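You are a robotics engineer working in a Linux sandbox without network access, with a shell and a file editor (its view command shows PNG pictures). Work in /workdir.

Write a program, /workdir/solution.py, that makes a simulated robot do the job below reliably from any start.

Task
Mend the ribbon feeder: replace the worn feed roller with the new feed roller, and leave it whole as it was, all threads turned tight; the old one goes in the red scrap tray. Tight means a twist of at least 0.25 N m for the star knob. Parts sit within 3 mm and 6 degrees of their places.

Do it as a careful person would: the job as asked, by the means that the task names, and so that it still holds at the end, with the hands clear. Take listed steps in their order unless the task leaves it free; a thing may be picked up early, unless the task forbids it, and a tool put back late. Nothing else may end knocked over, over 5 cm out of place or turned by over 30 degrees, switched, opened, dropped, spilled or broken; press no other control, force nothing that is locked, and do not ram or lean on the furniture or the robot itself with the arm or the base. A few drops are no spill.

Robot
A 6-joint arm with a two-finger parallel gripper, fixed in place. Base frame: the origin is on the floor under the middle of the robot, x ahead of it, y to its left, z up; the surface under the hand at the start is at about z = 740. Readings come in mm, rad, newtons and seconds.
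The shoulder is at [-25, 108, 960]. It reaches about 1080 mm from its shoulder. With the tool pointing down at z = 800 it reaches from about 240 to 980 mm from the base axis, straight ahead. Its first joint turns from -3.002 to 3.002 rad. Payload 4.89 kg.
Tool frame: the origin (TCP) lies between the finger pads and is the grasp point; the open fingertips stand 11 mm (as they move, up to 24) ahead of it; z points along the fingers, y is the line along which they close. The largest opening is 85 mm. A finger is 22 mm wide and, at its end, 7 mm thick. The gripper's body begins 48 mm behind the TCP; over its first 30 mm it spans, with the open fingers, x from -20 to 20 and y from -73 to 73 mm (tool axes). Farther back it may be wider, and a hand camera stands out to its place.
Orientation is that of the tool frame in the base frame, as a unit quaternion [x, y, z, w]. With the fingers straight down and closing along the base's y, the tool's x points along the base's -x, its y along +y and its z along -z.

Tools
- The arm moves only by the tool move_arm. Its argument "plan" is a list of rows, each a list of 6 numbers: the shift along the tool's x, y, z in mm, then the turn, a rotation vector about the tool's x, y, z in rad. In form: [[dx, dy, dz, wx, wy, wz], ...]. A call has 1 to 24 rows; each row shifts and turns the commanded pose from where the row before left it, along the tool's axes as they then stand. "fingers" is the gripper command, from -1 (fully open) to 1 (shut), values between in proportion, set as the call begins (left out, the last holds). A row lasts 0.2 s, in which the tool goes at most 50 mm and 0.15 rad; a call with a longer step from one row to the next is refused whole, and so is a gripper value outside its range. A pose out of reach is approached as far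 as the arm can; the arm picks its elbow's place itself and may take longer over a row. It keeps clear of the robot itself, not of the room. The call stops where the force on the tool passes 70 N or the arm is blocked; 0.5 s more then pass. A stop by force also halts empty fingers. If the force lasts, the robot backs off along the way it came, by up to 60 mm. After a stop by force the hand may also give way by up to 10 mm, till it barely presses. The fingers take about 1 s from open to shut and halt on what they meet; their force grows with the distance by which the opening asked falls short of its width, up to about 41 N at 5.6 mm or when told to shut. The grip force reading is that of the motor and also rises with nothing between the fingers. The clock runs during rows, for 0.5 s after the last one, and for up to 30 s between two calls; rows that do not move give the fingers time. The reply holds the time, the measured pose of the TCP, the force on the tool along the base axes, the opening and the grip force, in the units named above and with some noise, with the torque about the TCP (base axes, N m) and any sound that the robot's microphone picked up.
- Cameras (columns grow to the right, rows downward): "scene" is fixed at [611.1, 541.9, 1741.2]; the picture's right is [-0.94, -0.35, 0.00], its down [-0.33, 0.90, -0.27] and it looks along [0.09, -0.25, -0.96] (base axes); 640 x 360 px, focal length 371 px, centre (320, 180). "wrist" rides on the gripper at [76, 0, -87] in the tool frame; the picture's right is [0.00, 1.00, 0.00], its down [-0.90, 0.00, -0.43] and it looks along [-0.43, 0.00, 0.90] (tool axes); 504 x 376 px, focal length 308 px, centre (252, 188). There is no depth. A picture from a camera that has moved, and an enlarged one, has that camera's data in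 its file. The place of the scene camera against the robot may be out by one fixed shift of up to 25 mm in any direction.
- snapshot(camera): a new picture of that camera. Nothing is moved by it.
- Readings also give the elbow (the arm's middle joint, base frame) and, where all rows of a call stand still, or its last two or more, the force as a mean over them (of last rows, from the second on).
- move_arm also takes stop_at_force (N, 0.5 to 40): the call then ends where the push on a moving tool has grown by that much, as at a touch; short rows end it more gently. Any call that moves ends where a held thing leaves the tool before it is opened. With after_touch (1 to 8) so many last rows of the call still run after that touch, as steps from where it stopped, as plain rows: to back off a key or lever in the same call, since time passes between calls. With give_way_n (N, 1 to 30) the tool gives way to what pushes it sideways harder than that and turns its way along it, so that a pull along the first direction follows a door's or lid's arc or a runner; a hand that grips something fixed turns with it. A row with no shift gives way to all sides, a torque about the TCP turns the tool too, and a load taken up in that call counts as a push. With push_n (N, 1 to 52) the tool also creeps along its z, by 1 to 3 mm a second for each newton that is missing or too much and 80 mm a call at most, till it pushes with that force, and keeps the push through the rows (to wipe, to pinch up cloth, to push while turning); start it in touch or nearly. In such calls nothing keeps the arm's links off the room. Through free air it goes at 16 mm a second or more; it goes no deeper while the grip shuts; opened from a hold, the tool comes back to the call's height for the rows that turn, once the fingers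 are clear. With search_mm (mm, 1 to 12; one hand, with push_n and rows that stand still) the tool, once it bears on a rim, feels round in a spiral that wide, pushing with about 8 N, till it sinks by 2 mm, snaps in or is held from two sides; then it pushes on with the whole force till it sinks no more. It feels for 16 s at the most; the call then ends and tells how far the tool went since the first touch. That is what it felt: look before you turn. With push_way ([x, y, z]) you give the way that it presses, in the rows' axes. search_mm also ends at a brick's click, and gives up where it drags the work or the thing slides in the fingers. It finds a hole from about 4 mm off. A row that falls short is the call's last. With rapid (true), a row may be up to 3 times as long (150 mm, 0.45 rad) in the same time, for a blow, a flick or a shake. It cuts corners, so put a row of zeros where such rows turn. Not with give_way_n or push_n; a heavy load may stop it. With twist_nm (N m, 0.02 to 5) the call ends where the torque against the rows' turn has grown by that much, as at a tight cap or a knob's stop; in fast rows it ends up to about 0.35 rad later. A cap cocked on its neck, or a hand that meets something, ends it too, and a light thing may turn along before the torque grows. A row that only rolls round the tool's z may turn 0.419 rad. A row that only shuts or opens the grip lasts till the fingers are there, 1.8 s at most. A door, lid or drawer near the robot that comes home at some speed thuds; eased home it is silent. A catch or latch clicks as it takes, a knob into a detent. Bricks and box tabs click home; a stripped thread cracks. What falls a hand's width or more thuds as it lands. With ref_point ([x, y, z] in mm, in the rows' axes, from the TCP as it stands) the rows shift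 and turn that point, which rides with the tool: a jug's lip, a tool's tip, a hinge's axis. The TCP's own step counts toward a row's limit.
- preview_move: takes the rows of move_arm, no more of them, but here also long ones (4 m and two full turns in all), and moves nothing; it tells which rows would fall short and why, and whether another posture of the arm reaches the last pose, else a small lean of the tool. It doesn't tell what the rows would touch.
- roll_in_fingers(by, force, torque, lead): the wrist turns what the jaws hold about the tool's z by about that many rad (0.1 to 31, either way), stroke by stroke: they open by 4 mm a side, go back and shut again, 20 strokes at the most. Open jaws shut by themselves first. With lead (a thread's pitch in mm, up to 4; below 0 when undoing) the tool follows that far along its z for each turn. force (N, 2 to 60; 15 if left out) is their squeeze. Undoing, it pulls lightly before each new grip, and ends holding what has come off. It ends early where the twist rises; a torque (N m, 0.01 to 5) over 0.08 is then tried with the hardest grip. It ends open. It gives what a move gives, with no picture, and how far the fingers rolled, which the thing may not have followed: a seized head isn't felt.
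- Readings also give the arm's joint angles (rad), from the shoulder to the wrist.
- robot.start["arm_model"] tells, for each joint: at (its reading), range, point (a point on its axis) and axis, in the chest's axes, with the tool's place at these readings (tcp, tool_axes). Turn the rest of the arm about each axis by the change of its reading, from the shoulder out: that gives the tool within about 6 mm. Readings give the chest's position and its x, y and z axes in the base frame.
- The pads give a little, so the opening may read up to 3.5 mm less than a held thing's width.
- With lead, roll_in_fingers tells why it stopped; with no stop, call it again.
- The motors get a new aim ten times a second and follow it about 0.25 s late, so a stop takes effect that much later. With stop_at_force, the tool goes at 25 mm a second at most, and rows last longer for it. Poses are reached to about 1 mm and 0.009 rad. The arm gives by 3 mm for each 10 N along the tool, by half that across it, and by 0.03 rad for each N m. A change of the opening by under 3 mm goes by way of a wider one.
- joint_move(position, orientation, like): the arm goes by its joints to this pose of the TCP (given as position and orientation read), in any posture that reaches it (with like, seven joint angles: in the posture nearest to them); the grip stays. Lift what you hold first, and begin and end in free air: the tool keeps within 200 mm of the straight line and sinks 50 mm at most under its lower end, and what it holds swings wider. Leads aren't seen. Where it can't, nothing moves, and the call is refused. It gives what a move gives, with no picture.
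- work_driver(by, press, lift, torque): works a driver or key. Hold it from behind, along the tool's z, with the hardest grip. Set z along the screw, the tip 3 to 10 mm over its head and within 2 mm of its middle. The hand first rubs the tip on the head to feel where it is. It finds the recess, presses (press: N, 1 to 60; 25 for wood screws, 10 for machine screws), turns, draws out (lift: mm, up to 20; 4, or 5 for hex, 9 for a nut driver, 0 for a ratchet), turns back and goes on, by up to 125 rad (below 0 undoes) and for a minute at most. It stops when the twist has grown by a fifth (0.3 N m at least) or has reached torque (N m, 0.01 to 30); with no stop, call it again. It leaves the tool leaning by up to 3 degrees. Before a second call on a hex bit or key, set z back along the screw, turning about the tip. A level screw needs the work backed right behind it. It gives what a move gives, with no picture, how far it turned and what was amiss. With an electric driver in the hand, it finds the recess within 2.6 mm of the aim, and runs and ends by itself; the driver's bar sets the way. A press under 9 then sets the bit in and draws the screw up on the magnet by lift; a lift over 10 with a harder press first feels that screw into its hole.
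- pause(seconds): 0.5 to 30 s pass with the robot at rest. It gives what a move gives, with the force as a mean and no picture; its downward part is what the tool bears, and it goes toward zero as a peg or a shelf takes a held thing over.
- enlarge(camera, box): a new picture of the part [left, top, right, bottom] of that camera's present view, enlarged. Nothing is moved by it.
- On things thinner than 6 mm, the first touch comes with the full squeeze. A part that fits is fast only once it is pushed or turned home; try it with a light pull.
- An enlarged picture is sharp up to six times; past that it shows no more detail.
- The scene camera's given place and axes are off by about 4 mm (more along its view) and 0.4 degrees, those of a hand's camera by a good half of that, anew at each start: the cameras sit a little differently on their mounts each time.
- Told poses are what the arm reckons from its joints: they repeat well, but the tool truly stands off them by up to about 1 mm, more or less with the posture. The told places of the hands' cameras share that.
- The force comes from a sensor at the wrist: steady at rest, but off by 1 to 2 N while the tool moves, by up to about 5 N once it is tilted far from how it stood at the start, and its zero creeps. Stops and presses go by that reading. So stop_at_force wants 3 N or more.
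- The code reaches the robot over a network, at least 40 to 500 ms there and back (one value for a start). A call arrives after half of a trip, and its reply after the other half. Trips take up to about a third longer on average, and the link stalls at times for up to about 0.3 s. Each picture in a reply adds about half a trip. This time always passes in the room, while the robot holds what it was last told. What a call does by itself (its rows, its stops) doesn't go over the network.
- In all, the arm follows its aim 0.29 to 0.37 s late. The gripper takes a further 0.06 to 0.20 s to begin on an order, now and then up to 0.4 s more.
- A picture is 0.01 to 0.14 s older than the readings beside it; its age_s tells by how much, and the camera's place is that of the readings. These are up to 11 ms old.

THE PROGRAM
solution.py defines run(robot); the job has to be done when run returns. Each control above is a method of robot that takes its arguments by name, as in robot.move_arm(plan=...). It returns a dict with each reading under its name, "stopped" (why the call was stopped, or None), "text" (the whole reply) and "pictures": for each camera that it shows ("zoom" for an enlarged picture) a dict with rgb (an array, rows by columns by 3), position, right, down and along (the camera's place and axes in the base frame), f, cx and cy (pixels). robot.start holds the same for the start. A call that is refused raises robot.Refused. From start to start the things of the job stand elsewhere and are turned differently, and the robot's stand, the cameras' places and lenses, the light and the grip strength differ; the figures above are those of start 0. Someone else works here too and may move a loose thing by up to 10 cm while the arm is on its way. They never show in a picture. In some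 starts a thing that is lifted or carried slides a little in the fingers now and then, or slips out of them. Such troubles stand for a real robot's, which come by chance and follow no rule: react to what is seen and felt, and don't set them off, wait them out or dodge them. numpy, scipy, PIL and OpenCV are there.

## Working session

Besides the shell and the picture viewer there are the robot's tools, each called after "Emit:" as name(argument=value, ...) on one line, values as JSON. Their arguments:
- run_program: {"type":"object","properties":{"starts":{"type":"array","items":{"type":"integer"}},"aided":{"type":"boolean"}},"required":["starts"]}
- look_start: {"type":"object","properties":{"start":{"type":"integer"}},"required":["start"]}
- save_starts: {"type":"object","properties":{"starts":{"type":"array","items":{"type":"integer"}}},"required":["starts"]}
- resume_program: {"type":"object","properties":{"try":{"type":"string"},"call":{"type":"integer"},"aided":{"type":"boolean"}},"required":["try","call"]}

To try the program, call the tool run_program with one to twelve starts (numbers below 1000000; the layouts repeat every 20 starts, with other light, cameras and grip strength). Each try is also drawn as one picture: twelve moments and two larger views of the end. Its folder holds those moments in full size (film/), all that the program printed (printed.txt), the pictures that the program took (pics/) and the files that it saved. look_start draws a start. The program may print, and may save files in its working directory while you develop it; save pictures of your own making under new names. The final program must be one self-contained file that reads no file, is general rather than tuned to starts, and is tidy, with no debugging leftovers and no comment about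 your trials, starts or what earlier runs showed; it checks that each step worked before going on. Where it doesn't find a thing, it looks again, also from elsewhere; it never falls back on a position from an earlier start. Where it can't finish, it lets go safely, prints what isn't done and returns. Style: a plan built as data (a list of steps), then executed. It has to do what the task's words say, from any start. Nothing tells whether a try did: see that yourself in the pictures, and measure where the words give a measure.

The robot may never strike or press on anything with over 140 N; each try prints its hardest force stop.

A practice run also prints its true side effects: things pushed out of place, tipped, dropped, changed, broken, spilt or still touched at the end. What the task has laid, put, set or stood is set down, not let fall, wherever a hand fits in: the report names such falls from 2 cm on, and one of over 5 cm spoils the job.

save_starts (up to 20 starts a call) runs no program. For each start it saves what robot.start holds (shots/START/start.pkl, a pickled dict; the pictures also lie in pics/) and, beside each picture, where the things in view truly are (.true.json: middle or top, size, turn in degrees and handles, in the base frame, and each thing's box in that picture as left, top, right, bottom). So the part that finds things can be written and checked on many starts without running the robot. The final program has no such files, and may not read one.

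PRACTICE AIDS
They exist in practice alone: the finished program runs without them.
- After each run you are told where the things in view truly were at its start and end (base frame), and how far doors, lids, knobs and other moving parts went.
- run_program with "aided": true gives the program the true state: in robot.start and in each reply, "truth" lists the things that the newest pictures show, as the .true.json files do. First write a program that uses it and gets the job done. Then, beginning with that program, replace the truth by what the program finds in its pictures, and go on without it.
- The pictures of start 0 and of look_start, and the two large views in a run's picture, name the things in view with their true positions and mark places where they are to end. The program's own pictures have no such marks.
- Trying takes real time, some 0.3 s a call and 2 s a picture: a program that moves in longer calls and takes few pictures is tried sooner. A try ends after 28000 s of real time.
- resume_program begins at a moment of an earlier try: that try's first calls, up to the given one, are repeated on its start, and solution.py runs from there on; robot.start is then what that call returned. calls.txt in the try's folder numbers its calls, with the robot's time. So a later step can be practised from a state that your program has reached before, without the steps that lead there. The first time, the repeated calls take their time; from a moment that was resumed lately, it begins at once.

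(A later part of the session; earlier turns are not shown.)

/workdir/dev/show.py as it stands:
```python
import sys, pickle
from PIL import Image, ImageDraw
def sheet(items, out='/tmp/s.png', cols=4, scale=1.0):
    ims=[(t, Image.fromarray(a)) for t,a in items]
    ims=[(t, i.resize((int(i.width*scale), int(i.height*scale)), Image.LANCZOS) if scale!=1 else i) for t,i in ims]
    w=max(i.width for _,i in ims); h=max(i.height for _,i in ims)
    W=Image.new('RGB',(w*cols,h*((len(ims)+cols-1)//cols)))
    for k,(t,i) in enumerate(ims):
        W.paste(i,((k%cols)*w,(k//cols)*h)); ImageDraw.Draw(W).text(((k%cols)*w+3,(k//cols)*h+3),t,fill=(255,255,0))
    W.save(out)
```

```bash
cd /workdir && cat dev/p3_job.py
```

```text
# ------------------------------------------------------------------ the parts

@dataclass(frozen=True, eq=False)
class Part:
    """A loose part. Its origin is its middle, and z points up as it sits in the feeder."""
    name: str
    shape: Callable
    half: tuple   # half its size
    seat: tuple   # its place in the feeder
    rise: float   # how far above its seat it leaves its pins
    push: float   # the force that takes it over their chamfers, N
    width: float  # across the grip
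    hold: float   # the TCP's height above its middle
    spin: float   # the tool's yaw against it
    twin: float   # the turn after which it looks the same; 0 if it is round
    mark: tuple   # a patch to spot it by: place, radius and cue
    sure: float = 0.55           # the score from which a fit counts
    warmth: tuple = (-1.0, 1.0)  # the range of its face's tint, from blue to red

    def grip(self, spin=0.0):
        """The tool's pose in the part's frame."""
        return turn(z=self.spin + spin) @ shift(z=self.hold) @ DOWN

    def box(self, margin):
        return -np.array(self.half) - margin, np.array(self.half) + margin


KNOB = Part("the star knob", knob_edges, half=(20, 20, 13), seat=(-60, 0, 79), rise=10, push=6,
            width=33.6, hold=14.5, spin=0, twin=60, mark=((0, 0, 8), 18, DARK))
BRIDGE = Part("the bridge", bridge_edges, half=(76, 15, 6), seat=(0, 0, 60), rise=22, push=6,
              width=30.0, hold=20.5, spin=0, twin=360, mark=((16.7, 0, 6), 4.6, DARK), sure=0.73)
WORN = Part("the worn roller", partial(roller_edges, cue=ANY), half=(25, 25, 17), seat=(16.6, 0, 33), rise=51, push=10,
            width=49.3, hold=14, spin=-12, twin=0, mark=((0, 0, 0), 25, WARM), warmth=(0.03, 0.25))
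NEW = replace(WORN, name="the new roller", shape=partial(roller_edges, cue=RED), warmth=(0.25, 1.0))

PINCH_ROLLER = (42, -18, 12), (78, 18, 50)  # the box round the steel roller, in the feeder's frame
LEAD_IN = 7.4     # the knob's height above its seat where the thread begins
STROKE = 240.0    # of the wrist on the knob: a whole number of lobes
CLIMB = 1.25 * STROKE / 360  # of the knob in one stroke
TIGHT = 0.55      # N m, well above the twist asked for
CARRY, CRUISE, OVERHEAD = 120.0, 135.0, 320.0  # heights of the TCP above the table


def recognise(part, views, guess, doubt):
    """The part's fit near a guess, or None if its edges or its colour are not there."""
    found = fit(part.shape, views, guess, doubt)
    face = views[0].sample(views[0].project(carry(found.pose, circle(0, 0, part.half[2], 14)))[None])
    return found if found.score > part.sure and part.warmth[0] < np.median(tint(face, WARM)) < part.warmth[1] else None


def twins(part, pose, step):
    """The pose turned about its own axis, as far as it takes to look the same again."""
    return [pose @ turn(z=yaw) for yaw in np.arange(0, max(part.twin, 1), step)]


def near(part, view, guess):
    """Look for the part close to a guessed pose."""
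    if part.twin == 60:
        guess = best_guess(part.shape, view, twins(part, guess, 10), grid([-2, 0, 2], [-2, 0, 2], [0]))
    return recognise(part, [view], guess, [3, 3, 2, 1.5, 1.5, 4 if part.twin else 0.01])


def search(part, view, rests):
    """Look for the part all over a picture. rests are poses at the heights where it may lie."""
    at, radius, cue = part.mark
    eye, fits = place(view.camera), []
    middle = shift(*place(view.tool)[:2], carry(rests[0], at)[2])
    spread = np.linspace(-0.8 * radius, 0.8 * radius, 9 if radius > 10 else 3)
    for blob in blobs(view, middle, 450, radius, cue)[:10]:
        for rest in rests:
            spot = eye + (blob - eye) * (carry(rest, at)[2] - eye[2]) / (blob[2] - eye[2])
            poses = [placed(pose, spot) @ shift(*-np.array(at)) for pose in twins(part, rest, 6)]
            guess = best_guess(part.shape, view, poses, grid(spread, spread, [0]))
            fits.append(recognise(part, [view], guess, [4, 4, 1.5, 1, 1, 4 if part.twin else 0.01]))
    return sorted(filter(None, fits), key=lambda found: -found.score)


# ------------------------------------------------------------------ the job

class Job:
    """What is known of the bench, and the skills that the plan's steps are made of."""

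    def __init__(self, robot):
        self.robot, self.arm = robot, Arm(robot)
        self.table = ROUGH_TABLE_Z
        self.mount = np.zeros(6)
        self.scene = self.feeder = self.tray = self.bare = None
        self.view = None      # the newest picture
        self.sighting = None  # the picture in which a part was last found
        self.places = {}      # where each part was last seen or put
        self.seats = {}       # where the parts were seen to sit before they were taken off
        self.spots = []       # free places on the table
        self.held = self.in_hand = None
        self.tight = False

    # ---- getting about and looking

    def travel(self, goal):
        """Go to a pose by way of a height that clears the feeder."""
        here = self.arm.aim
        low = self.table + (CARRY if self.held else CRUISE)
        high = max(here[2, 3], goal[2, 3], low)
        self.arm.go(raised(here, low), within_reach(raised(here, high)), within_reach(raised(goal, high)),
                    raised(goal, low), goal)

    def look(self, goal=None):
        if goal is not None:
            self.travel(goal)
        picture = self.robot.snapshot(camera="wrist")["pictures"]["wrist"]
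        self.view = View(picture, self.mount, self.arm.pose, self.arm.opening)
        if self.feeder is not None:
            self.view.cover(self.feeder, *PINCH_ROLLER)
        return self.view

    def scan(self, middle):
        """Pictures from high up: over a place, then from round about it."""
        axes = placed(turn(z=bearing(middle - SHOULDER)), [*middle[:2], self.table + OVERHEAD])
        for offset in sorted(grid([0, -200, 200], [0, -300, 300], [0]), key=norm):
            goal = within_reach(upright(carry(axes, offset)))
            if reachable(goal):
                self.travel(goal)
                self.arm.open(85)
                yield self.look()

    def scan_for(self, size, cue):
        """Pictures from high up, beginning where the scene camera shows such a rectangle."""
        for _, pose in rectangles(self.scene, shift(500, 0, self.table + 20), 950, size, cue)[:1]:
            yield from self.scan(place(pose))
        yield from self.scan(np.array([600.0, 0.0, self.table]))

    def survey(self, _):
        """Find the feeder, and from several views of it learn how the wrist camera truly sits."""
        self.scene = View(self.robot.snapshot(camera="scene")["pictures"]["scene"])
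        for view in self.scan_for((310, 130), GREEN):
            plates = rectangles(view, shift(*place(view.tool)[:2], self.table + 12), 450, (310, 130), GREEN)
            fits = [fit(feeder_edges, [view], plate @ turn(z=flip) @ shift(-30, 0, -12), [8, 8, 4, .3, .3, 3],
                        reaches=(10, 6, 4, 3, 2)) for _, plate in plates[:2] for flip in (0, 180)]
            best = max(fits, key=lambda found: found.score, default=None)
            if best and best.score > 0.75:
                return self.calibrate(view, best.pose)
        raise Mishap("the feeder is not to be seen")

    def calibrate(self, overview, feeder):
        middle = carry(feeder, [30, 0, 12])
        views = [overview]
        for roll, lean, back in ((0, 0, 0), (0, -15, -10), (90, 20, 25), (-90, 20, 25)):
            views.append(self.look(within_reach(upright(middle, roll) @ turn(y=lean) @ shift(back, 0, -165))))
        found = fit(feeder_edges, views, feeder, [5, 5, 5, .15, .15, 2], mount_doubt=[2.5] * 3 + [0.3] * 3)
        if found.score < 0.7:
            raise Mishap("the views of the feeder do not agree")
        self.feeder, self.mount, self.table = levelled(found.pose), found.mount, found.pose[2, 3]
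        border = carry(self.feeder, loop(block([-150, -90, 0], [210, 90, 0])[[0, 2, 6, 4]], 5, ANY)[:, :3])
        self.bare = np.median(overview.sample(overview.project(border[overview.shows(border)])[None])[0], axis=0)
        self.places = {part: self.seat_of(part) for part in (KNOB, BRIDGE, WORN)}

    def seat_of(self, part):
        return self.seats.get(part.seat, self.feeder @ shift(*part.seat))

    def close_look(self, part, pose):
        """The part's fit in a picture from above a pose."""
        at = [*place(pose)[:2], max(self.table + CRUISE, pose[2, 3] + 75)]
        roll = posture(placed(self.arm.aim, at))[1]
        return near(part, self.look(within_reach(upright(at, np.clip(roll, -150, 150)))), pose)

    def locate(self, part):
        """The part's pose, looked for first where it was last and then farther afield."""
        rests = [self.feeder @ shift(z=floor + part.half[2]) for floor in (0, 12)]
        rests += [shift(z=height) @ self.seat_of(part) for height in (0, part.rise)]
        last = self.places.get(part)
        found = None if last is None else self.find_near(part, last, rests)
        found = found or self.seek(part, place(self.feeder if last is None else last), rests)
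        self.places[part], self.sighting = found.pose, self.view
        return found.pose

    def find_near(self, part, pose, rests):
        """The part's fit from close up, at a pose or within sight of it."""
        found = self.close_look(part, pose)
        for other in [] if found else search(part, self.view, rests)[:1]:
            found = self.close_look(part, other.pose)
        return found

    def seek(self, part, middle, rests):
        """Search from high up. A find has to show from a second place too, which a picture of it does not."""
        for view in self.scan(middle):
            for found in search(part, view, rests)[:2]:
                side = np.copysign(90, carry(inv(view.tool), place(found.pose))[1])
                second = self.look(within_reach(view.tool @ shift(y=side)))
                found = recognise(part, [view, second], found.pose, [4, 4, 6, 1, 1, 3 if part.twin else 0.01])
                if found and abs(found.pose[2, 3] - self.table - 55) < 55:
                    found = self.find_near(part, found.pose, rests)
                    if found:
                        return found
        raise Mishap(f"{part.name} is not to be seen")

    def tray_in(self, view):
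        middle = shift(*place(view.tool)[:2], self.table + 25)
        guesses = [pose @ shift(z=-25) for _, pose in rectangles(view, middle, 450, (130, 130), RED)[:2]]
        for guess in ([] if self.tray is None else [self.tray]) + guesses:
            found = fit(tray_edges, [view], guess, [6, 6, .3, .1, .1, 3], reaches=(10, 6, 4, 3, 2))
            if found.score > 0.6:
                self.tray = found.pose
                return True
        return False

    def free_spots(self, part):
        """Poses on the bare table beside the feeder with room for the part and the fingers, the best first."""
        side = np.copysign(1, carry(inv(self.feeder), SHOULDER)[1])
        best = self.feeder @ shift(part.seat[0] * 2 + 30, side * 125)
        room = (2 * ((part.half[0] + 30) // 3) + 1, 2 * 17 + 1)
        for view in self.scan(place(best)):
            places, marks = clutter(view, best, 240, self.bare)
            crowded = cv2.blur(np.nan_to_num(marks, nan=1.0), room, borderType=cv2.BORDER_REPLICATE) > 0.003
            cost = np.where(crowded, np.inf, norm(places - place(best), axis=2))
            spots = []
            while len(spots) < 3 and cost.min() < 200:
                at = places[np.unravel_index(cost.argmin(), cost.shape)]
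                cost[norm(places - at, axis=2) < 80] = np.inf
                if reachable(upright([*at[:2], self.table + CRUISE])):
                    spots.append(placed(self.feeder, at))
            if spots:
                return spots
        raise Mishap("there is no free place on the table")

    # ---- what the steps check

    def surveyed(self, _):
        return self.feeder is not None

    def on_seat(self, part, pose, height=0.0):
        """Whether a pose is that of the part on its seat, or that high above it."""
        error = inv(shift(z=height) @ self.seat_of(part)) @ pose
        return norm(place(error)) < 2.5 and (norm(turn_of(error)) if part.twin == 360 else tilt_of(error)) < 4

    def on_stud(self, pose):
        return any(self.on_seat(KNOB, pose, height) for height in np.linspace(0, LEAD_IN - 1, 5))

    def seated(self, part):
        return self.on_seat(part, self.locate(part))

    def aside(self, part):
        corners = carry(inv(self.feeder) @ self.locate(part), block(*part.box(0)))
        return (corners.max(0)[:2] < [-125, -65]).any() or (corners.min(0)[:2] > [185, 65]).any()

    def scrapped(self, part):
        pose = self.locate(part)
        return self.tray is not None and (abs(place(inv(self.tray) @ pose)) < 40).all()

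    def tightened(self, part):
        return self.seated(part) and self.tight

    # ---- taking hold

    def best_spin(self, part, pose):
        """The turn of the grip that has the most room for the fingers and is easiest on the wrist."""
        if apart(pose, self.seat_of(part)) < 10:
            spins = np.array([0, 180]) + (0 if part.twin else bearing(self.feeder[:3, 0]) - bearing(pose[:3, 0]))
            places, marks = np.zeros((0, 3)), np.zeros(0)
        else:
            spins = range(0, 360, min(part.twin or 10, 180))
            self.sighting.cover(pose, *part.box(3))
            places, marks = clutter(self.sighting, shift(*place(pose)[:2], self.table), 120, self.bare)
            places, marks = places.reshape(-1, 3), np.nan_to_num(marks.ravel())

        def cost(spin):
            tool = pose @ part.grip(spin)
            x, y, _ = carry(inv(tool), places).T
            fingers = (abs(x) < 18) & (abs(y) < part.width / 2 + 32)
            camera = (abs(x - 85) < 30) & (abs(y) < 45)
            awkward = abs(posture(tool)[1]) / 90 + (2 if part.twin == 360 and spin else 0)
            return marks @ (fingers * 0.5 + camera * 0.005) + awkward + 1000 * (not reachable(tool))

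        return min(spins, key=cost)

    def straddle(self, part, spin):
        """Bring the open fingers round the part, watching in case it is moved."""
        pose = self.places[part]
        above = shift(z=-part.half[2] - 30 + part.hold)
        self.arm.open(part.width + 20)
        self.travel(pose @ part.grip(spin) @ above)
        for descend in (True, False):
            found = recognise(part, [self.look()], pose, [3, 3, 1, 1, 1, 3 if part.twin else 0.01])
            if not found or apart(found.pose, pose) > 6:
                raise Mishap(f"{part.name} is no longer where it was")
            pose = self.places[part] = found.pose if tilt_of(found.pose) > 4 else levelled(found.pose)
            tool = pose @ part.grip(spin)
            if apart(self.arm.pose, tool @ above if descend else tool) > 1.3:
                self.arm.go(tool @ above if descend else tool)
            if descend and not self.arm.feel(tool, 6):
                raise Mishap(f"the fingers met something beside {part.name}")
        if self.on_seat(part, pose):
            self.seats.setdefault(part.seat, pose)

    def shut_on(self, part):
        self.arm.shut()
        if abs(self.arm.opening - part.width) > 2.5:
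            raise Mishap(f"the fingers did not shut on {part.name} as they should")

    def lift(self):
        """Draw the held part straight up to carrying height."""
        for _ in range(4):
            free = self.arm.feel(raised(shift(z=3) @ self.arm.aim, self.table + CARRY), 12)
            self.check_grip()
            if free:
                return
            self.arm.give_way()
        part, self.held = self.held, None
        raise Mishap(f"{part.name} sticks")

    def pick_up(self, part):
        self.straddle(part, self.best_spin(part, self.places[part]))
        self.shut_on(part)
        self.held, self.in_hand = part, inv(self.arm.pose) @ self.places[part]
        self.lift()

    def check_grip(self):
        """See how the held part sits in the fingers now."""
        part, view = self.held, self.look()
        guess = self.places[part] = view.tool @ self.in_hand
        if self.arm.opening < part.width - 8:
            raise Mishap(f"{part.name} slipped out of the fingers")
        doubt = [3, 1, 3, 1, 4, 1.5 if part.twin else 0.01]
        found = fit(part.shape, [view], guess, doubt, view.tool)
        if found.score < part.sure + 0.15:
            poses = [nudged(guess, [0, 0, sunk, 0, pivot, 0], view.tool)
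                     for sunk in range(-6, 19, 3) for pivot in range(-30, 31, 5)]
            guess = best_guess(part.shape, view, poses, np.outer(np.arange(-14, 14.1, 1), view.tool[:3, 0]))
            found = max(found, fit(part.shape, [view], guess, doubt, view.tool), key=lambda other: other.score)
        if found.score < part.sure:
            raise Mishap(f"{part.name} sits badly in the fingers")
        self.in_hand, self.places[part] = inv(view.tool) @ found.pose, found.pose
        view.cover(found.pose, *part.box(1.5))

    # ---- putting down

    def tool_for(self, pose, yaw=None):
        """The tool's pose that gives the held part this pose, turned about its axis if the tool's yaw is given."""
        tool = pose @ inv(self.in_hand)
        return tool if yaw is None else pose @ turn(z=yaw - yaw_of(tool)) @ inv(self.in_hand)

    def carry_over(self, pose, yaw=None):
        self.travel(raised(self.tool_for(pose, yaw), self.table + CARRY))
        self.check_grip()

    def lower(self, tool, gently=6.0, force=4.5):
        """Lower the held part till something bears it. Tells how far above the pose that was."""
        self.arm.go(placed(tool, [*place(tool)[:2], self.arm.aim[2, 3]]))
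        short = np.inf
        for _ in range(8):
            self.arm.feel(placed(self.arm.aim, [*place(self.arm.aim)[:2], tool[2, 3] - 6]), force, gently + 6)
            before, short = short, self.arm.pose[2, 3] - tool[2, 3]
            if short < 1.2 or short > before - 0.4:
                break
            self.arm.give_way()
        return short

    def let_go(self, slack=18):
        """Open the fingers and take them straight up."""
        if self.held:
            self.places[self.held], self.held = self.arm.pose @ self.in_hand, None
        if self.arm.gripping:
            self.arm.open(self.arm.opening + slack)
        self.arm.go(raised(self.arm.aim, self.table + CRUISE))

    def set_down(self):
        for spot in self.spots:
            pose = spot @ shift(z=self.held.half[2])
            yaw = None if self.held is BRIDGE else yaw_of(self.arm.aim)
            self.carry_over(pose, yaw)
            if self.lower(self.tool_for(pose, yaw)) < 4:
                return self.let_go()
        raise Mishap("the places on the table are taken")

    def thread_on(self, height, yaw):
        """Lower the held part over its pins, to that height above its seat."""
        part = self.held
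        self.carry_over(self.seat_of(part), yaw)
        for offset in 1.2 * np.array([(0, 0), (0, 0), (1, 0), (-1, 0), (0, 1), (0, -1)]):
            tool = self.tool_for(self.seat_of(part) @ shift(*offset, height), yaw)
            if self.lower(tool, part.rise - height + 4, part.push) < 1.4:
                self.check_grip()
                if self.on_seat(part, self.places[part], height):
                    return
            self.lift()
        raise Mishap(f"{part.name} does not go on")

    def recover(self):
        """Put down whatever is still held, and take the open hand clear."""
        if self.held and self.arm.opening > self.held.width - 8:
            self.set_down()
        self.let_go()

    # ---- the knob

    def straddle_knob(self, roll):
        """Bring the fingers round two flats of the knob, with the wrist's roll near that angle."""
        pose = self.places[KNOB]
        self.straddle(KNOB, min(range(0, 360, 60), key=lambda spin: abs(posture(pose @ KNOB.grip(spin))[1] - roll)))

    def unscrew(self):
        """Turn the knob stroke by stroke under a light pull, till the pull is gone."""
        self.straddle_knob(STROKE / 2)
        for _ in range(16):
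            unloaded = self.arm.load
            self.shut_on(KNOB)
            if not self.arm.roll(STROKE, CLIMB + 4, rest=3):
                raise Mishap("the knob does not turn")
            self.places[KNOB] = self.arm.pose @ inv(KNOB.grip())
            if self.arm.load > unloaded - 3.5:
                self.held, self.in_hand = KNOB, inv(KNOB.grip())
                return self.lift()
            self.arm.open(KNOB.width + 16)
            self.arm.roll(-STROKE, -4)
        raise Mishap("the knob does not come off")

    def start_thread(self):
        """Set the held knob on the stud and turn it, till a light pull no longer lifts it."""
        for _ in range(3):
            unloaded = self.arm.load
            self.thread_on(LEAD_IN, yaw_of(upright(place(self.seat_of(KNOB)), -STROKE / 2)))
            self.arm.send([shift(z=-1.5) @ self.arm.aim])
            self.arm.roll(-STROKE, -CLIMB)
            self.arm.send([placed(self.arm.aim, [*place(self.arm.aim)[:2], self.arm.pose[2, 3] + 4.5])] * 4)
            if self.arm.load < unloaded - 4:
                self.arm.send([shift(z=-4.5) @ self.arm.aim])
                return self.let_go()
            self.lift()
        raise Mishap("the knob's thread does not take")

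    def run_down(self):
        """Turn the knob stroke by stroke till it comes down on the bridge."""
        self.straddle_knob(-STROKE / 2)
        for _ in range(14):
            self.shut_on(KNOB)
            free = self.arm.roll(-STROKE, -CLIMB, twist_nm=0.12)
            self.places[KNOB] = self.arm.pose @ inv(KNOB.grip())
            if not free:
                return self.let_go()
            self.arm.open(KNOB.width + 16)
            self.arm.roll(STROKE)
        raise Mishap("the knob does not come down on the bridge")

    # ---- the steps

    def set_aside(self, part):
        self.spots = self.free_spots(part)
        if part is KNOB and self.on_stud(self.places[part]):
            self.unscrew()
        else:
            self.pick_up(part)
        self.set_down()

    def scrap(self, part):
        if not any(self.tray_in(view) for view in self.scan_for((130, 130), RED)):
            raise Mishap("the tray is not to be seen")
        self.pick_up(part)
        for _ in range(3):
            tray = self.tray
            tools = [tray @ turn(z=quarter) @ shift(-back, 0, 4 + part.half[2]) @ part.grip(-part.spin)
                     for back in (0, 12, 24) for quarter in (0, 90, 180, 270)]
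            tool = min(tools, key=lambda tool: (not reachable(raised(tool, self.table + CRUISE)),
                                                round(apart(tool, tray)), norm(turn_of(inv(self.arm.aim) @ tool))))
            pose = tool @ inv(part.grip())
            self.carry_over(pose, yaw_of(tool))
            if not self.tray_in(self.view):
                break
            if apart(tray, self.tray) < 6 and self.lower(self.tool_for(pose, yaw_of(tool))) < 4:
                return self.let_go(12)
        raise Mishap("the way into the tray is not clear")

    def refit(self, part):
        self.pick_up(part)
        seat = self.seat_of(part)
        self.thread_on(0, None if part is BRIDGE else yaw_of(seat @ part.grip(self.best_spin(part, seat))))
        self.let_go()

    def screw_on(self, part):
        if not self.on_stud(self.places[part]):
            self.pick_up(part)
            self.start_thread()
            if not self.on_stud(self.locate(part)):
                raise Mishap("the knob is not on the stud")
        self.run_down()

    def tighten(self, part):
        """Turn the knob on in small steps, till two readings running show the twist."""
        self.straddle_knob(-STROKE / 2)
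        slack, twists = self.arm.twist, [0.0, 0.0]
        self.shut_on(part)
        while min(twists[-2:]) < TIGHT and self.arm.opening < part.width + 1.5 and reachable(self.arm.aim):
            self.arm.roll(-3 if max(twists[-2:]) > 0.1 else -6, rest=0)
            twists.append(self.arm.twist - slack)
        self.tight = max(map(min, zip(twists, twists[1:]))) > 0.4
        self.let_go()


# ------------------------------------------------------------------ the plan

@dataclass(frozen=True)
class Step:
    aim: str
    act: Callable
    done: Callable
    part: Part = None


PLAN = [
    Step("find the feeder", Job.survey, Job.surveyed),
    Step("unscrew the star knob and set it aside", Job.set_aside, Job.aside, KNOB),
    Step("lift off the bridge and set it aside", Job.set_aside, Job.aside, BRIDGE),
    Step("put the worn roller in the scrap tray", Job.scrap, Job.scrapped, WORN),
    Step("put the new roller on the shaft", Job.refit, Job.seated, NEW),
    Step("put the bridge back on its pins", Job.refit, Job.seated, BRIDGE),
    Step("screw the star knob back on", Job.screw_on, Job.seated, KNOB),
    Step("tighten the star knob", Job.tighten, Job.tightened, KNOB),
]
ATTEMPTS = 6


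def perform(job, step):
    """Work at a step till it is seen to be done. Tells whether it is."""
    for attempt in range(ATTEMPTS + 1):
        try:
            if step.done(job, step.part):
                return True
            if attempt < ATTEMPTS:
                step.act(job, step.part)
        except (Mishap, job.robot.Refused) as mishap:
            print(f"{step.aim}: {mishap}")
            job.recover()
    return False


def run(robot):
    job = Job(robot)
    left = list(PLAN)
    while left and perform(job, left[0]):
        print(f"done: {left.pop(0).aim}")
    for step in left:
        print(f"NOT DONE: {step.aim}")
    job.travel(within_reach(raised(job.arm.aim, job.table + OVERHEAD)))
```

```bash
cd /workdir && ls runs | tail -30 && ls runs/015_start16 runs/015_start21 && cat dev/lib.py dev/u1.py dev/slides.py && tail -30 runs/015_start21/trace.txt | cut -c1-220
```

```text
011_start9
012_start3
013_start0
013_start5
014_start1
014_start10
014_start11
014_start13
014_start19
014_start2
014_start3
014_start4
014_start6
014_start7
014_start8
014_start9
015_start12
015_start14
015_start15
015_start16
015_start17
015_start18
015_start19
015_start20
015_start21
015_start22
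015_start23
015_start25
016_start16
017_start16
runs/015_start16:
calls.txt
film
film.png
log.pkl
pics
printed.txt
solution.py
trace.txt

runs/015_start21:
calls.txt
film
film.png
log.pkl
pics
printed.txt
solution.py
trace.txt
import sys,pickle,json,time; sys.path.insert(0,'/workdir/dev')
import numpy as np, cv2
from show import sheet
np.set_printoptions(precision=2,suppress=True,linewidth=200)
from sol import *
import sol as V
MOUNTS={0:[-.06,.82,-3.61,.1,-.2,.17],1:[-2.49,1.57,-.05,.37,.06,-.03],3:[.82,.18,-.83,-.12,.21,.04],9:[2.08,.73,-.75,-.02,.01,.06],13:[-1.61,1.48,-.23,-.03,0,.11],19:[.36,-.79,-2.76,-.22,-.13,-.12]}
def log(s): return pickle.load(open(f'/workdir/runs/011_start{s}/log.pkl','rb'))
def tool_of(st):
    T=shift(*st['position']); T[:3,:3]=Rotation.from_quat(st['orientation']).as_matrix(); return T
def view_of(e,mount=np.zeros(6)): return View(e['pic'],np.array(mount,float),tool_of(e['state']),e['state']['grip_width'])
def true_pose(e,name):
    for t in e['truth']:
        if t['name']==name: return shift(*t['centre'])@turn(z=t['yaw'])
def draw(view,shape,pose,scale=2,reach=2,rgb=None):
    im=cv2.resize(np.uint8(np.clip(view.colours*1.0,0,255)) if rgb is None else rgb,None,fx=scale,fy=scale,interpolation=cv2.INTER_CUBIC)
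    pts,pix,nrm,cues=view.edges(shape,pose)
    if len(pts):
        off,st=seek_edges(view,pix,nrm,cues,reach)
        for p,o,s in zip(pix,off,st):
            good=abs(o)<1 and s>3.7
            cv2.circle(im,(int(p[0]*scale*16-8),int(p[1]*scale*16-8)),12,(0,255,0) if good else (255,0,0),-1,cv2.LINE_AA,4)
    return im
def err(a,b):
    return np.r_[place(a)-place(b), turn_of(a@inv(b))]
from lib import *
import re
def load(run):
    L=pickle.load(open(f'/workdir/runs/{run}/log.pkl','rb'))
    tr=open(f'/workdir/runs/{run}/trace.txt').read()
    m=re.search(r'mount \[(.*?)\]',tr)
    return L,np.array([float(x) for x in m.group(1).split()])
if __name__=='__main__':
    L,mount=load('014_start19')
    ims=[]
    for i in (20,22,23,24):
        e=L[i]; v=view_of(e,mount)
        pose=shift(630.2,-413.6,773.1)
        f=fit(WORN.shape,[v],pose,[3,3,1,1,1,.01])
        print(i,f.score,place(f.pose))
        ims.append(draw(v,WORN.shape,f.pose,rgb=e['pic']['rgb']))
    cv2.imwrite('/tmp/a.png',np.vstack([np.hstack(ims[:2]),np.hstack(ims[2:])])[:,:,::-1])
import re,sys,glob,numpy as np
np.set_printoptions(precision=1,suppress=True,linewidth=200)
for f in sorted(sum((glob.glob(f'/workdir/runs/{p}*/trace.txt') for p in sys.argv[1:]),[])):
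    prev=None;out=[];n=0
    for l in open(f):
        m=re.match(r'(\d+) ',l)
        if m:n=m.group(1)
        if l.startswith('> straddle'): prev=None; part=l.split()[-2][:3]+l.split()[-1][:3]
        m=re.match(r'  in_hand \[(.*?)\] \[(.*?)\]',l)
        if m:
            p=np.array([float(x) for x in m.group(1).split()]); r=np.array([float(x) for x in m.group(2).split()])
            from scipy.spatial.transform import Rotation as R
            z=R.from_rotvec(r,degrees=True).as_matrix()[2,2]; tilt=np.degrees(np.arccos(min(1,abs(z))))
            if (prev is not None and np.abs(p-prev).max()>1.2) or tilt>2 or abs(p[0])>2.5: out.append(f'{part}@{n} {prev}->{p} tilt{tilt:.1f}')
            prev=p
    print(f.split('/')[-2],*out,sep='\n    ')
  fit roller 0.44 [771.7 210.8 826.3] y90.1 t0.4 moved [ 0.2 -0.  -0. ]
352 t 686.7 7  [863.9, 234.1, 1062.7] y2.3 t0.1 j5 F [-0.52, 0.39, -0.22] T 0.02 w 85.1  
353 PIC 141 wrist
  fit roller 0.82 [769.1 228.1 761.2] y90.1 t1.3 moved [ 0.4 -0.8  2.5]
354 t 690.2 12  [770.1, 228.5, 877.1] y2.3 t0.1 j5 F [-0.08, 0.22, -0.42] T 0.01 w 85.1  
355 PIC 142 wrist
  fit roller 0.49 [764.2 227.7 767. ] y90.2 t4.4 moved [-4.9 -0.4  5.8]
  fit roller 0.48 [762.3 227.8 771.5] y90.1 t0.6 moved [-2.8 -0.4  0.6]
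  fit roller 0.47 [761.5 227.8 773.7] y90.1 t0.3 moved [-2.3 -0.4 -1.6]
356 t 693.7 12  [864.1, 233.5, 1062.7] y2.3 t0.1 j5 F [-0.79, 0.1, 0.46] T 0.02 w 85.1  
357 PIC 143 wrist
  fit roller 0.80 [769.1 227.7 763.2] y90.1 t1.3 moved [-0.1  1.9 -7.5]
358 t 697.3 12  [769.7, 228.0, 877.6] y2.3 t0.1 j5 F [-0.16, 0.45, -0.47] T 0.02 w 85.1  
359 PIC 144 wrist
  fit roller 0.54 [764.  227.8 767.6] y90.2 t4.3 moved [-5.2  0.   4.4]
  fit roller 0.49 [762.3 227.9 771.4] y90.1 t0.5 moved [-2.4  0.1  0.5]
  fit roller 0.48 [761.5 227.8 773.7] y90.1 t0.4 moved [-2.   0.2 -1.7]
360 t 702.5 20  [630.5, 608.5, 1061.0] y38.6 t0.1 j-1 F [-0.61, 0.57, 0.1] T 0.02 w 85.1  
361 PIC 145 wrist
  fit roller 0.49 [989.7 644.2 759.1] y90.1 t0.1 moved [  4.2 -12.7   0.1]
  fit roller 0.51 [977.  640.8 771. ] y90.1 t0.1 moved [  4.  -12.8   0.1]
  fit roller 0.54 [972.3 639.6 775.4] y90.1 t0.1 moved [  4.  -12.8   0.1]
## put the new roller on the shaft: the new roller is not to be seen
> recover
> let_go
## NOT DONE: put the new roller on the shaft
## NOT DONE: put the bridge back on its pins
## NOT DONE: screw the star knob back on
## NOT DONE: tighten the star knob
362 t 704.2 2  [631.1, 609.0, 1061.5] y38.6 t0.1 j-1 F [-0.2, 0.1, -0.2] T 0.04 w 85.1  
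```

View /workdir/start0/pics/000_scene.png

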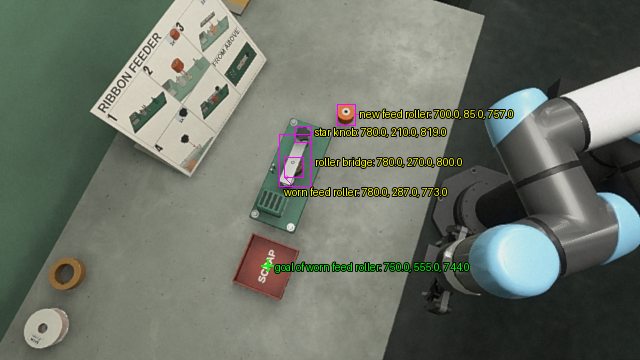

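```bash
cd /workdir && ls -lt dev | head -14 && cat dev/exp1.py dev/u9.py dev/u10.py; cat runs/017_start16/printed.txt | head -20; sed -n 1,200p runs/015_start21/trace.txt | grep -n "" | sed -n 1,5p; grep -n "slipped" -B14 runs/015_start21/trace.txt | cut -c1-200 | head -80
```

```text
total 304
-rw-r--r-- 1 agent agent  5895 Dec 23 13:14 p2_arm.py
-rw-r--r-- 1 agent agent 20694 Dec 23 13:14 p1_vision.py
-rw-r--r-- 1 agent agent  1490 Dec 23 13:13 u10.py
-rw-r--r-- 1 agent agent   949 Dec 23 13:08 u9.py
-rw-r--r-- 1 agent agent 49669 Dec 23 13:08 sol.py
-rw-r--r-- 1 agent agent  1242 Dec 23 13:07 u5.py
-rw-r--r-- 1 agent agent   829 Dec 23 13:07 u3.py
-rw-r--r-- 1 agent agent  1018 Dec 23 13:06 u8.py
-rw-r--r-- 1 agent agent   189 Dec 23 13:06 u7.py
-rw-r--r-- 1 agent agent   830 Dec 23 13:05 exp1.py
-rw-r--r-- 1 agent agent 25812 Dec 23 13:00 old3.py
-rw-r--r-- 1 agent agent  5555 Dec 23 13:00 old2.py
-rw-r--r-- 1 agent agent 17400 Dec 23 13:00 old1.py

import pickle
def run(robot):
    job = Job(robot); job.table = 740.0; arm = job.arm; out = []
    def keep(r, cam): out.append(dict(pic=r['pictures'][cam], truth=r.get('truth'), state=dict(position=place(arm.pose), orientation=Rotation.from_matrix(arm.pose[:3,:3]).as_quat(), grip_width=arm.opening)))
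    arm.open(85)
    at = np.array([633., 170, 756])
    goal = shift(*at) @ turn(z=-72) @ DOWN @ turn(y=-70) @ shift(z=-230) @ turn(y=25.5) @ shift(-76, 0, 87)
    print(place(goal), carry(goal, [76, 0, -87]), tilt_of(goal), posture(goal))
    job.travel(goal); r = robot.snapshot(camera='wrist'); keep(r, 'wrist')
    c = View(r['pictures']['wrist']).project(at)
    r = robot.enlarge(camera='wrist', box=[int(c[0]-50), int(c[1]-50), int(c[0]+50), int(c[1]+50)]); keep(r, 'zoom')
    pickle.dump(out, open('log.pkl', 'wb'))
from u1 import *
L,mount=load('015_start21')
tr=open(f'/workdir/runs/015_start21/trace.txt').read().split('\n')
m=re.search(r'\[(.*?)\] y(\S+)',[l for l in tr if l.startswith('  feeder')][0]); feeder=shift(*[float(x) for x in m.group(1).split()])@turn(z=float(m.group(2)))
B=[((-72,-12,12),(-48,12,54)),((-64,-4,54),(-56,4,76)),((12.6,-4,12),(20.6,4,67)),((42,-18,12),(78,18,50)),((56,-4,50),(64,4,67)),((100,-50,12),(160,18,60)),((26,-56,12),(52,-48,48))]
ims=[]
for i in (38,41,20,2,3,4):
    v=view_of(L[i],mount); im=cv2.resize(L[i]['pic']['rgb'],None,fx=2,fy=2,interpolation=cv2.INTER_CUBIC)
    for lo,hi in B:
        c=block(lo,hi); p=(v.project(carry(feeder,c))*2).astype(int)
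        for a in range(8):
            for b in (1,2,4):
                if not a&b: cv2.line(im,tuple(map(int,p[a])),tuple(map(int,p[a|b])),(255,0,255),1)
    ims.append(im)
cv2.imwrite('/tmp/a.png',np.vstack([np.hstack(ims[i:i+2]) for i in (0,2,4)])[:,:,::-1])
from u1 import *
import glob,collections
R=collections.defaultdict(list)
for d in sorted(glob.glob('/workdir/runs/01[45]_start*')):
    L,mount=load(d.split('/')[-1])
    for e in L[1:60]:
        v=view_of(e,mount); names={t['name']:t for t in e['truth']}
        for n in ('worn feed roller','new feed roller','star knob'):
            if n in names and names[n].get('tilt',0)<3:
                c=np.array(names[n]['centre'])
                if 'roller' in n and abs(c[2]-773)<2 and names.get('roller bridge',{'centre':[0,0,800]})['centre'][2]>790: continue
                pts=c+np.vstack([circle(0,0,z,(18 if 'roller' in n else 10),12) for z in (-8,0,8)])
                if v.shows(pts).all():
                    col=v.sample(v.project(pts)[None])[0]
                    R[n].append(np.median(tint(col,WARM))); R[n+' grey'].append(np.median(col.mean(1))); R[n+' red'].append(np.median(tint(col,RED)))
        if 'red scrap tray' in names:
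            pts=np.array(names['red scrap tray']['top'])+circle(0,0,0,45,12)
            if v.shows(pts).all(): col=v.sample(v.project(pts)[None])[0]; R['tray'].append(np.median(tint(col,WARM))); R['tray red'].append(np.median(tint(col,RED)))
    tr=open(d+'/trace.txt').read(); b=np.array([float(x) for x in re.search(r'bare \[(.*?)\]',tr).group(1).split()]); R['bare'].append(tint(b,WARM)); R['bare red'].append(tint(b,RED))
np.set_printoptions(precision=3)
for k,v in sorted(R.items()): print(k,len(v),np.quantile(v,[0,.02,.1,.5,.9,.98,1]))
[601.80684727 266.00265261 825.88094798] [566.21237246 375.55118177 834.66463296] 44.500000000000014 (np.float64(29.223752778592058), np.float64(101.22375277859203), np.float64(540.5521465907432))
1:1 PIC 0 scene
2:2 t 4.8 18  [678.4, 340.2, 1060.0] y17.8 t0.2 j0 F [-0.14, 0.48, 0.23] T 0.0 w 85.1  
3:3 PIC 1 wrist
4:  fit feeder_edges 0.99 [679.2 322.3 743.2] y90.3 t0.0 moved [1.4 0.1 3.2]
5:  fit feeder_edges 0.67 [678.9 382.2 743. ] y-89.7 t0.1 moved [-1.   0.1  3. ]
202-  located [718.8 149.7 758.7] y90.1 t0.3
203-> straddle the new roller
204-120 t 245.5 1 {'fingers': -0.63} [719.4, 149.0, 876.7] y16.2 t0.1 j-15 F [-0.5, -0.14, 0.08] T 0.03 w 69.1  
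205-121 t 248.9 13  [718.4, 149.2, 806.1] y68.1 t0.3 j-67 F [0.18, 0.15, -0.22] T 0.02 w 69.1  
206-122 PIC 30 wrist
207-  fit roller 0.99 [718.9 149.6 759.1] y90.1 t0.2 moved [ 0.1 -0.   0.5]
208-123 t 251.3 2 {'stop_at_force': 6} [718.7, 149.4, 773.6] y68.1 t0.3 j-67 F [-0.2, -0.1, 0.2] T 0.01 w 69.1  
209-124 PIC 31 wrist
210-  fit roller 0.98 [719.  149.6 759.3] y90.1 t0.2 moved [ 0.  -0.   0.1]
211-125 t 253.6 1 {'fingers': 1.0} [718.8, 149.4, 773.8] y68.1 t0.3 j-67 F [-0.24, -0.2, 0.46] T 0.01 w 48.8  
212-> lift
213-126 t 256.3 5 {'stop_at_force': 12} [718.5, 149.2, 814.4] y68.1 t0.3 j-67 F [-0.5, -0.2, 0.2] T 0.01 w 0.0 stopped in row 3: the held thing left the tool; the commanded pose is now the measured on
214-> check_grip
215-127 PIC 32 wrist
216:## put the new roller on the shaft: the new roller slipped out of the fingers
```

```bash
cd /workdir && python3 dev/slides.py 013 014 015 | head -60; grep -h "^[0-9]* t .*'fingers': 1.0" runs/01[45]*/trace.txt | sed 's/.* w \([0-9.]*\).*/\1/' | sort -n | uniq -c | awk '{printf "%s:%s ",$2,$1}'; echo; cat dev/u8.py dev/u6.py | head -70
```

```text
013_start0
    stakno@221 [ 0.4  1.  15. ]->[-0.1 -0.5 14.9] tilt0.3
013_start5
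    newrol@159 [-0.7 -0.9 14.5]->[ 0.9 -0.  14.8] tilt0.6
    stakno@226 [-0.1 -0.9 15.2]->[-0.3  0.9 14.9] tilt0.1
014_start1
    stakno@169 [ 0.1 -0.2 14.1]->[ 1.5  0.5 14.4] tilt0.3
014_start10
    stakno@168 [-0.1  0.6 14.1]->[-0.1 -1.  14.5] tilt0.3
014_start11
    newrol@131 [ 0.4 -0.3 15. ]->[ 0.1  1.  14.2] tilt0.7
    stakno@171 [-0.  -0.3 14.1]->[-1.4  0.6 14.3] tilt0.2
014_start13
014_start19
014_start2
014_start3
    stakno@178 [-0.6 -0.6 16.2]->[-0.7  0.9 20.2] tilt0.2
014_start4
    newrol@129 [ 0.5 -0.6 13.9]->[ 0.8  0.7 13.6] tilt0.7
    stakno@175 [-0.8 -0.3 13.9]->[-1.3  1.  13.9] tilt0.5
014_start6
014_start7
    newrol@129 [ 0.4 -1.3 15. ]->[ 1.9 -0.1 15. ] tilt0.4
    stakno@168 [-0.6 -1.2 15. ]->[ 0.7  0.4 14.8] tilt0.1
014_start8
014_start9
015_start12
    thebri@150 [-0.3  0.4 20.5]->[-0.1  0.4 23. ] tilt0.7
    stakno@169 [-0.8  0.4 14.9]->[-2.4 -0.2 14.6] tilt0.3
015_start14
015_start15
    newrol@129 [ 0.3 -0.8 14.4]->[ 0.2  1.  14.6] tilt0.7
    stakno@168 [-0.2 -0.9 14.4]->[-0.7  0.8 14.6] tilt0.2
015_start16
    stakno@61 None->[-1.   0.9 14.9] tilt4.5
    stakno@63 [-1.   0.9 14.9]->[-1.2  0.6 15.8] tilt4.7
015_start17
015_start18
    stakno@175 [-0.6  0.1 15.4]->[-1.7 -0.5 17.5] tilt0.1
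015_start19
015_start20
    newrol@129 [ 0.3 -0.7 14.3]->[ 0.4  0.7 13.7] tilt0.6
    stakno@168 [-0.2 -0.8 14.8]->[-1.2  0.9 14.7] tilt0.3
015_start21
015_start22
    newrol@129 [ 0.4  0.7 14.3]->[-1.2 -0.1 14.2] tilt0.6
    stakno@168 [-0.3  0.8 14.5]->[-0.9 -0.5 13.8] tilt0.2
015_start23
    stakno@169 [ 0.4  0.2 14.2]->[-1.1  0.  13.7] tilt0.2
015_start25
    newrol@130 [ 0.2 -0.7 14.9]->[ 1.6 -0.3 14.3] tilt0.4
    stakno@169 [-0.6 -1.3 14.3]->[ 0.1  0.8 14.5] tilt0.2
29.9:12 30.0:25 30.1:7 33.4:21 33.5:145 33.6:238 33.7:62 33.9:2 34.1:3 48.6:1 48.7:2 48.8:2 48.9:1 49.3:1 49.5:1 49.6:1 49.7:3 49.8:1 49.9:18 50.0:9 50.1:1 50.2:4 
from u1 import *
_,mount=load('015_start16')
L=pickle.load(open('/workdir/runs/016_start16/log.pkl','rb'))[:7]+pickle.load(open('/workdir/runs/017_start16/log.pkl','rb'))
vs=[view_of(e,mount) for e in L]
best=None
for az in (-108,-100,-115):
  for yaw in (0,15,30,45):
    g=shift(633,170,756)@turn(z=-72)@turn(y=64)@turn(z=yaw)
    f=fit(knob_edges,vs[:4],g,[3,3,3,8,8,8])
    if best is None or f.score>best.score: best=f
print(best.score,place(best.pose),tilt_of(best.pose))
ims=[]
for e,v in zip(L,vs):
    t=time.time(); f=fit(knob_edges,[v],best.pose,[1,1,1,1,1,1]); print(round(f.score,2),round(time.time()-t,3),err(f.pose,best.pose))
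    k=max(1,int(round(2.5*1156/e['pic']['f']/2.2)))
    im=draw(v,knob_edges,f.pose,scale=k*2,rgb=np.uint8(255*(e['pic']['rgb']/255.)**0.55))
    c=(v.project(place(f.pose))*k*2).astype(int); im=np.pad(im,((300,300),(300,300),(0,0)))
    ims.append(im[c[1]+40:c[1]+560,c[0]+40:c[0]+560])
cv2.imwrite('/tmp/a.png',np.vstack([np.hstack(ims[i:i+3]) for i in (0,3,6)])[:,:,::-1])
from u1 import *
ims=[]
for run,idx in (('015_start21',(38,41)),('015_start16',(12,13))):
    L,mount=load(run)
    for i in idx:
        print([ (t['name'],t['centre'],t['yaw'],t.get('tilt'),t['size']) for t in L[i]['truth'] if 'new' in t['name'] or 'knob' in t['name']])
        ims.append(cv2.resize(L[i]['pic']['rgb'],None,fx=2,fy=2,interpolation=cv2.INTER_CUBIC))
cv2.imwrite('/tmp/a.png',np.vstack([np.hstack(ims[:2]),np.hstack(ims[2:])])[:,:,::-1])
```

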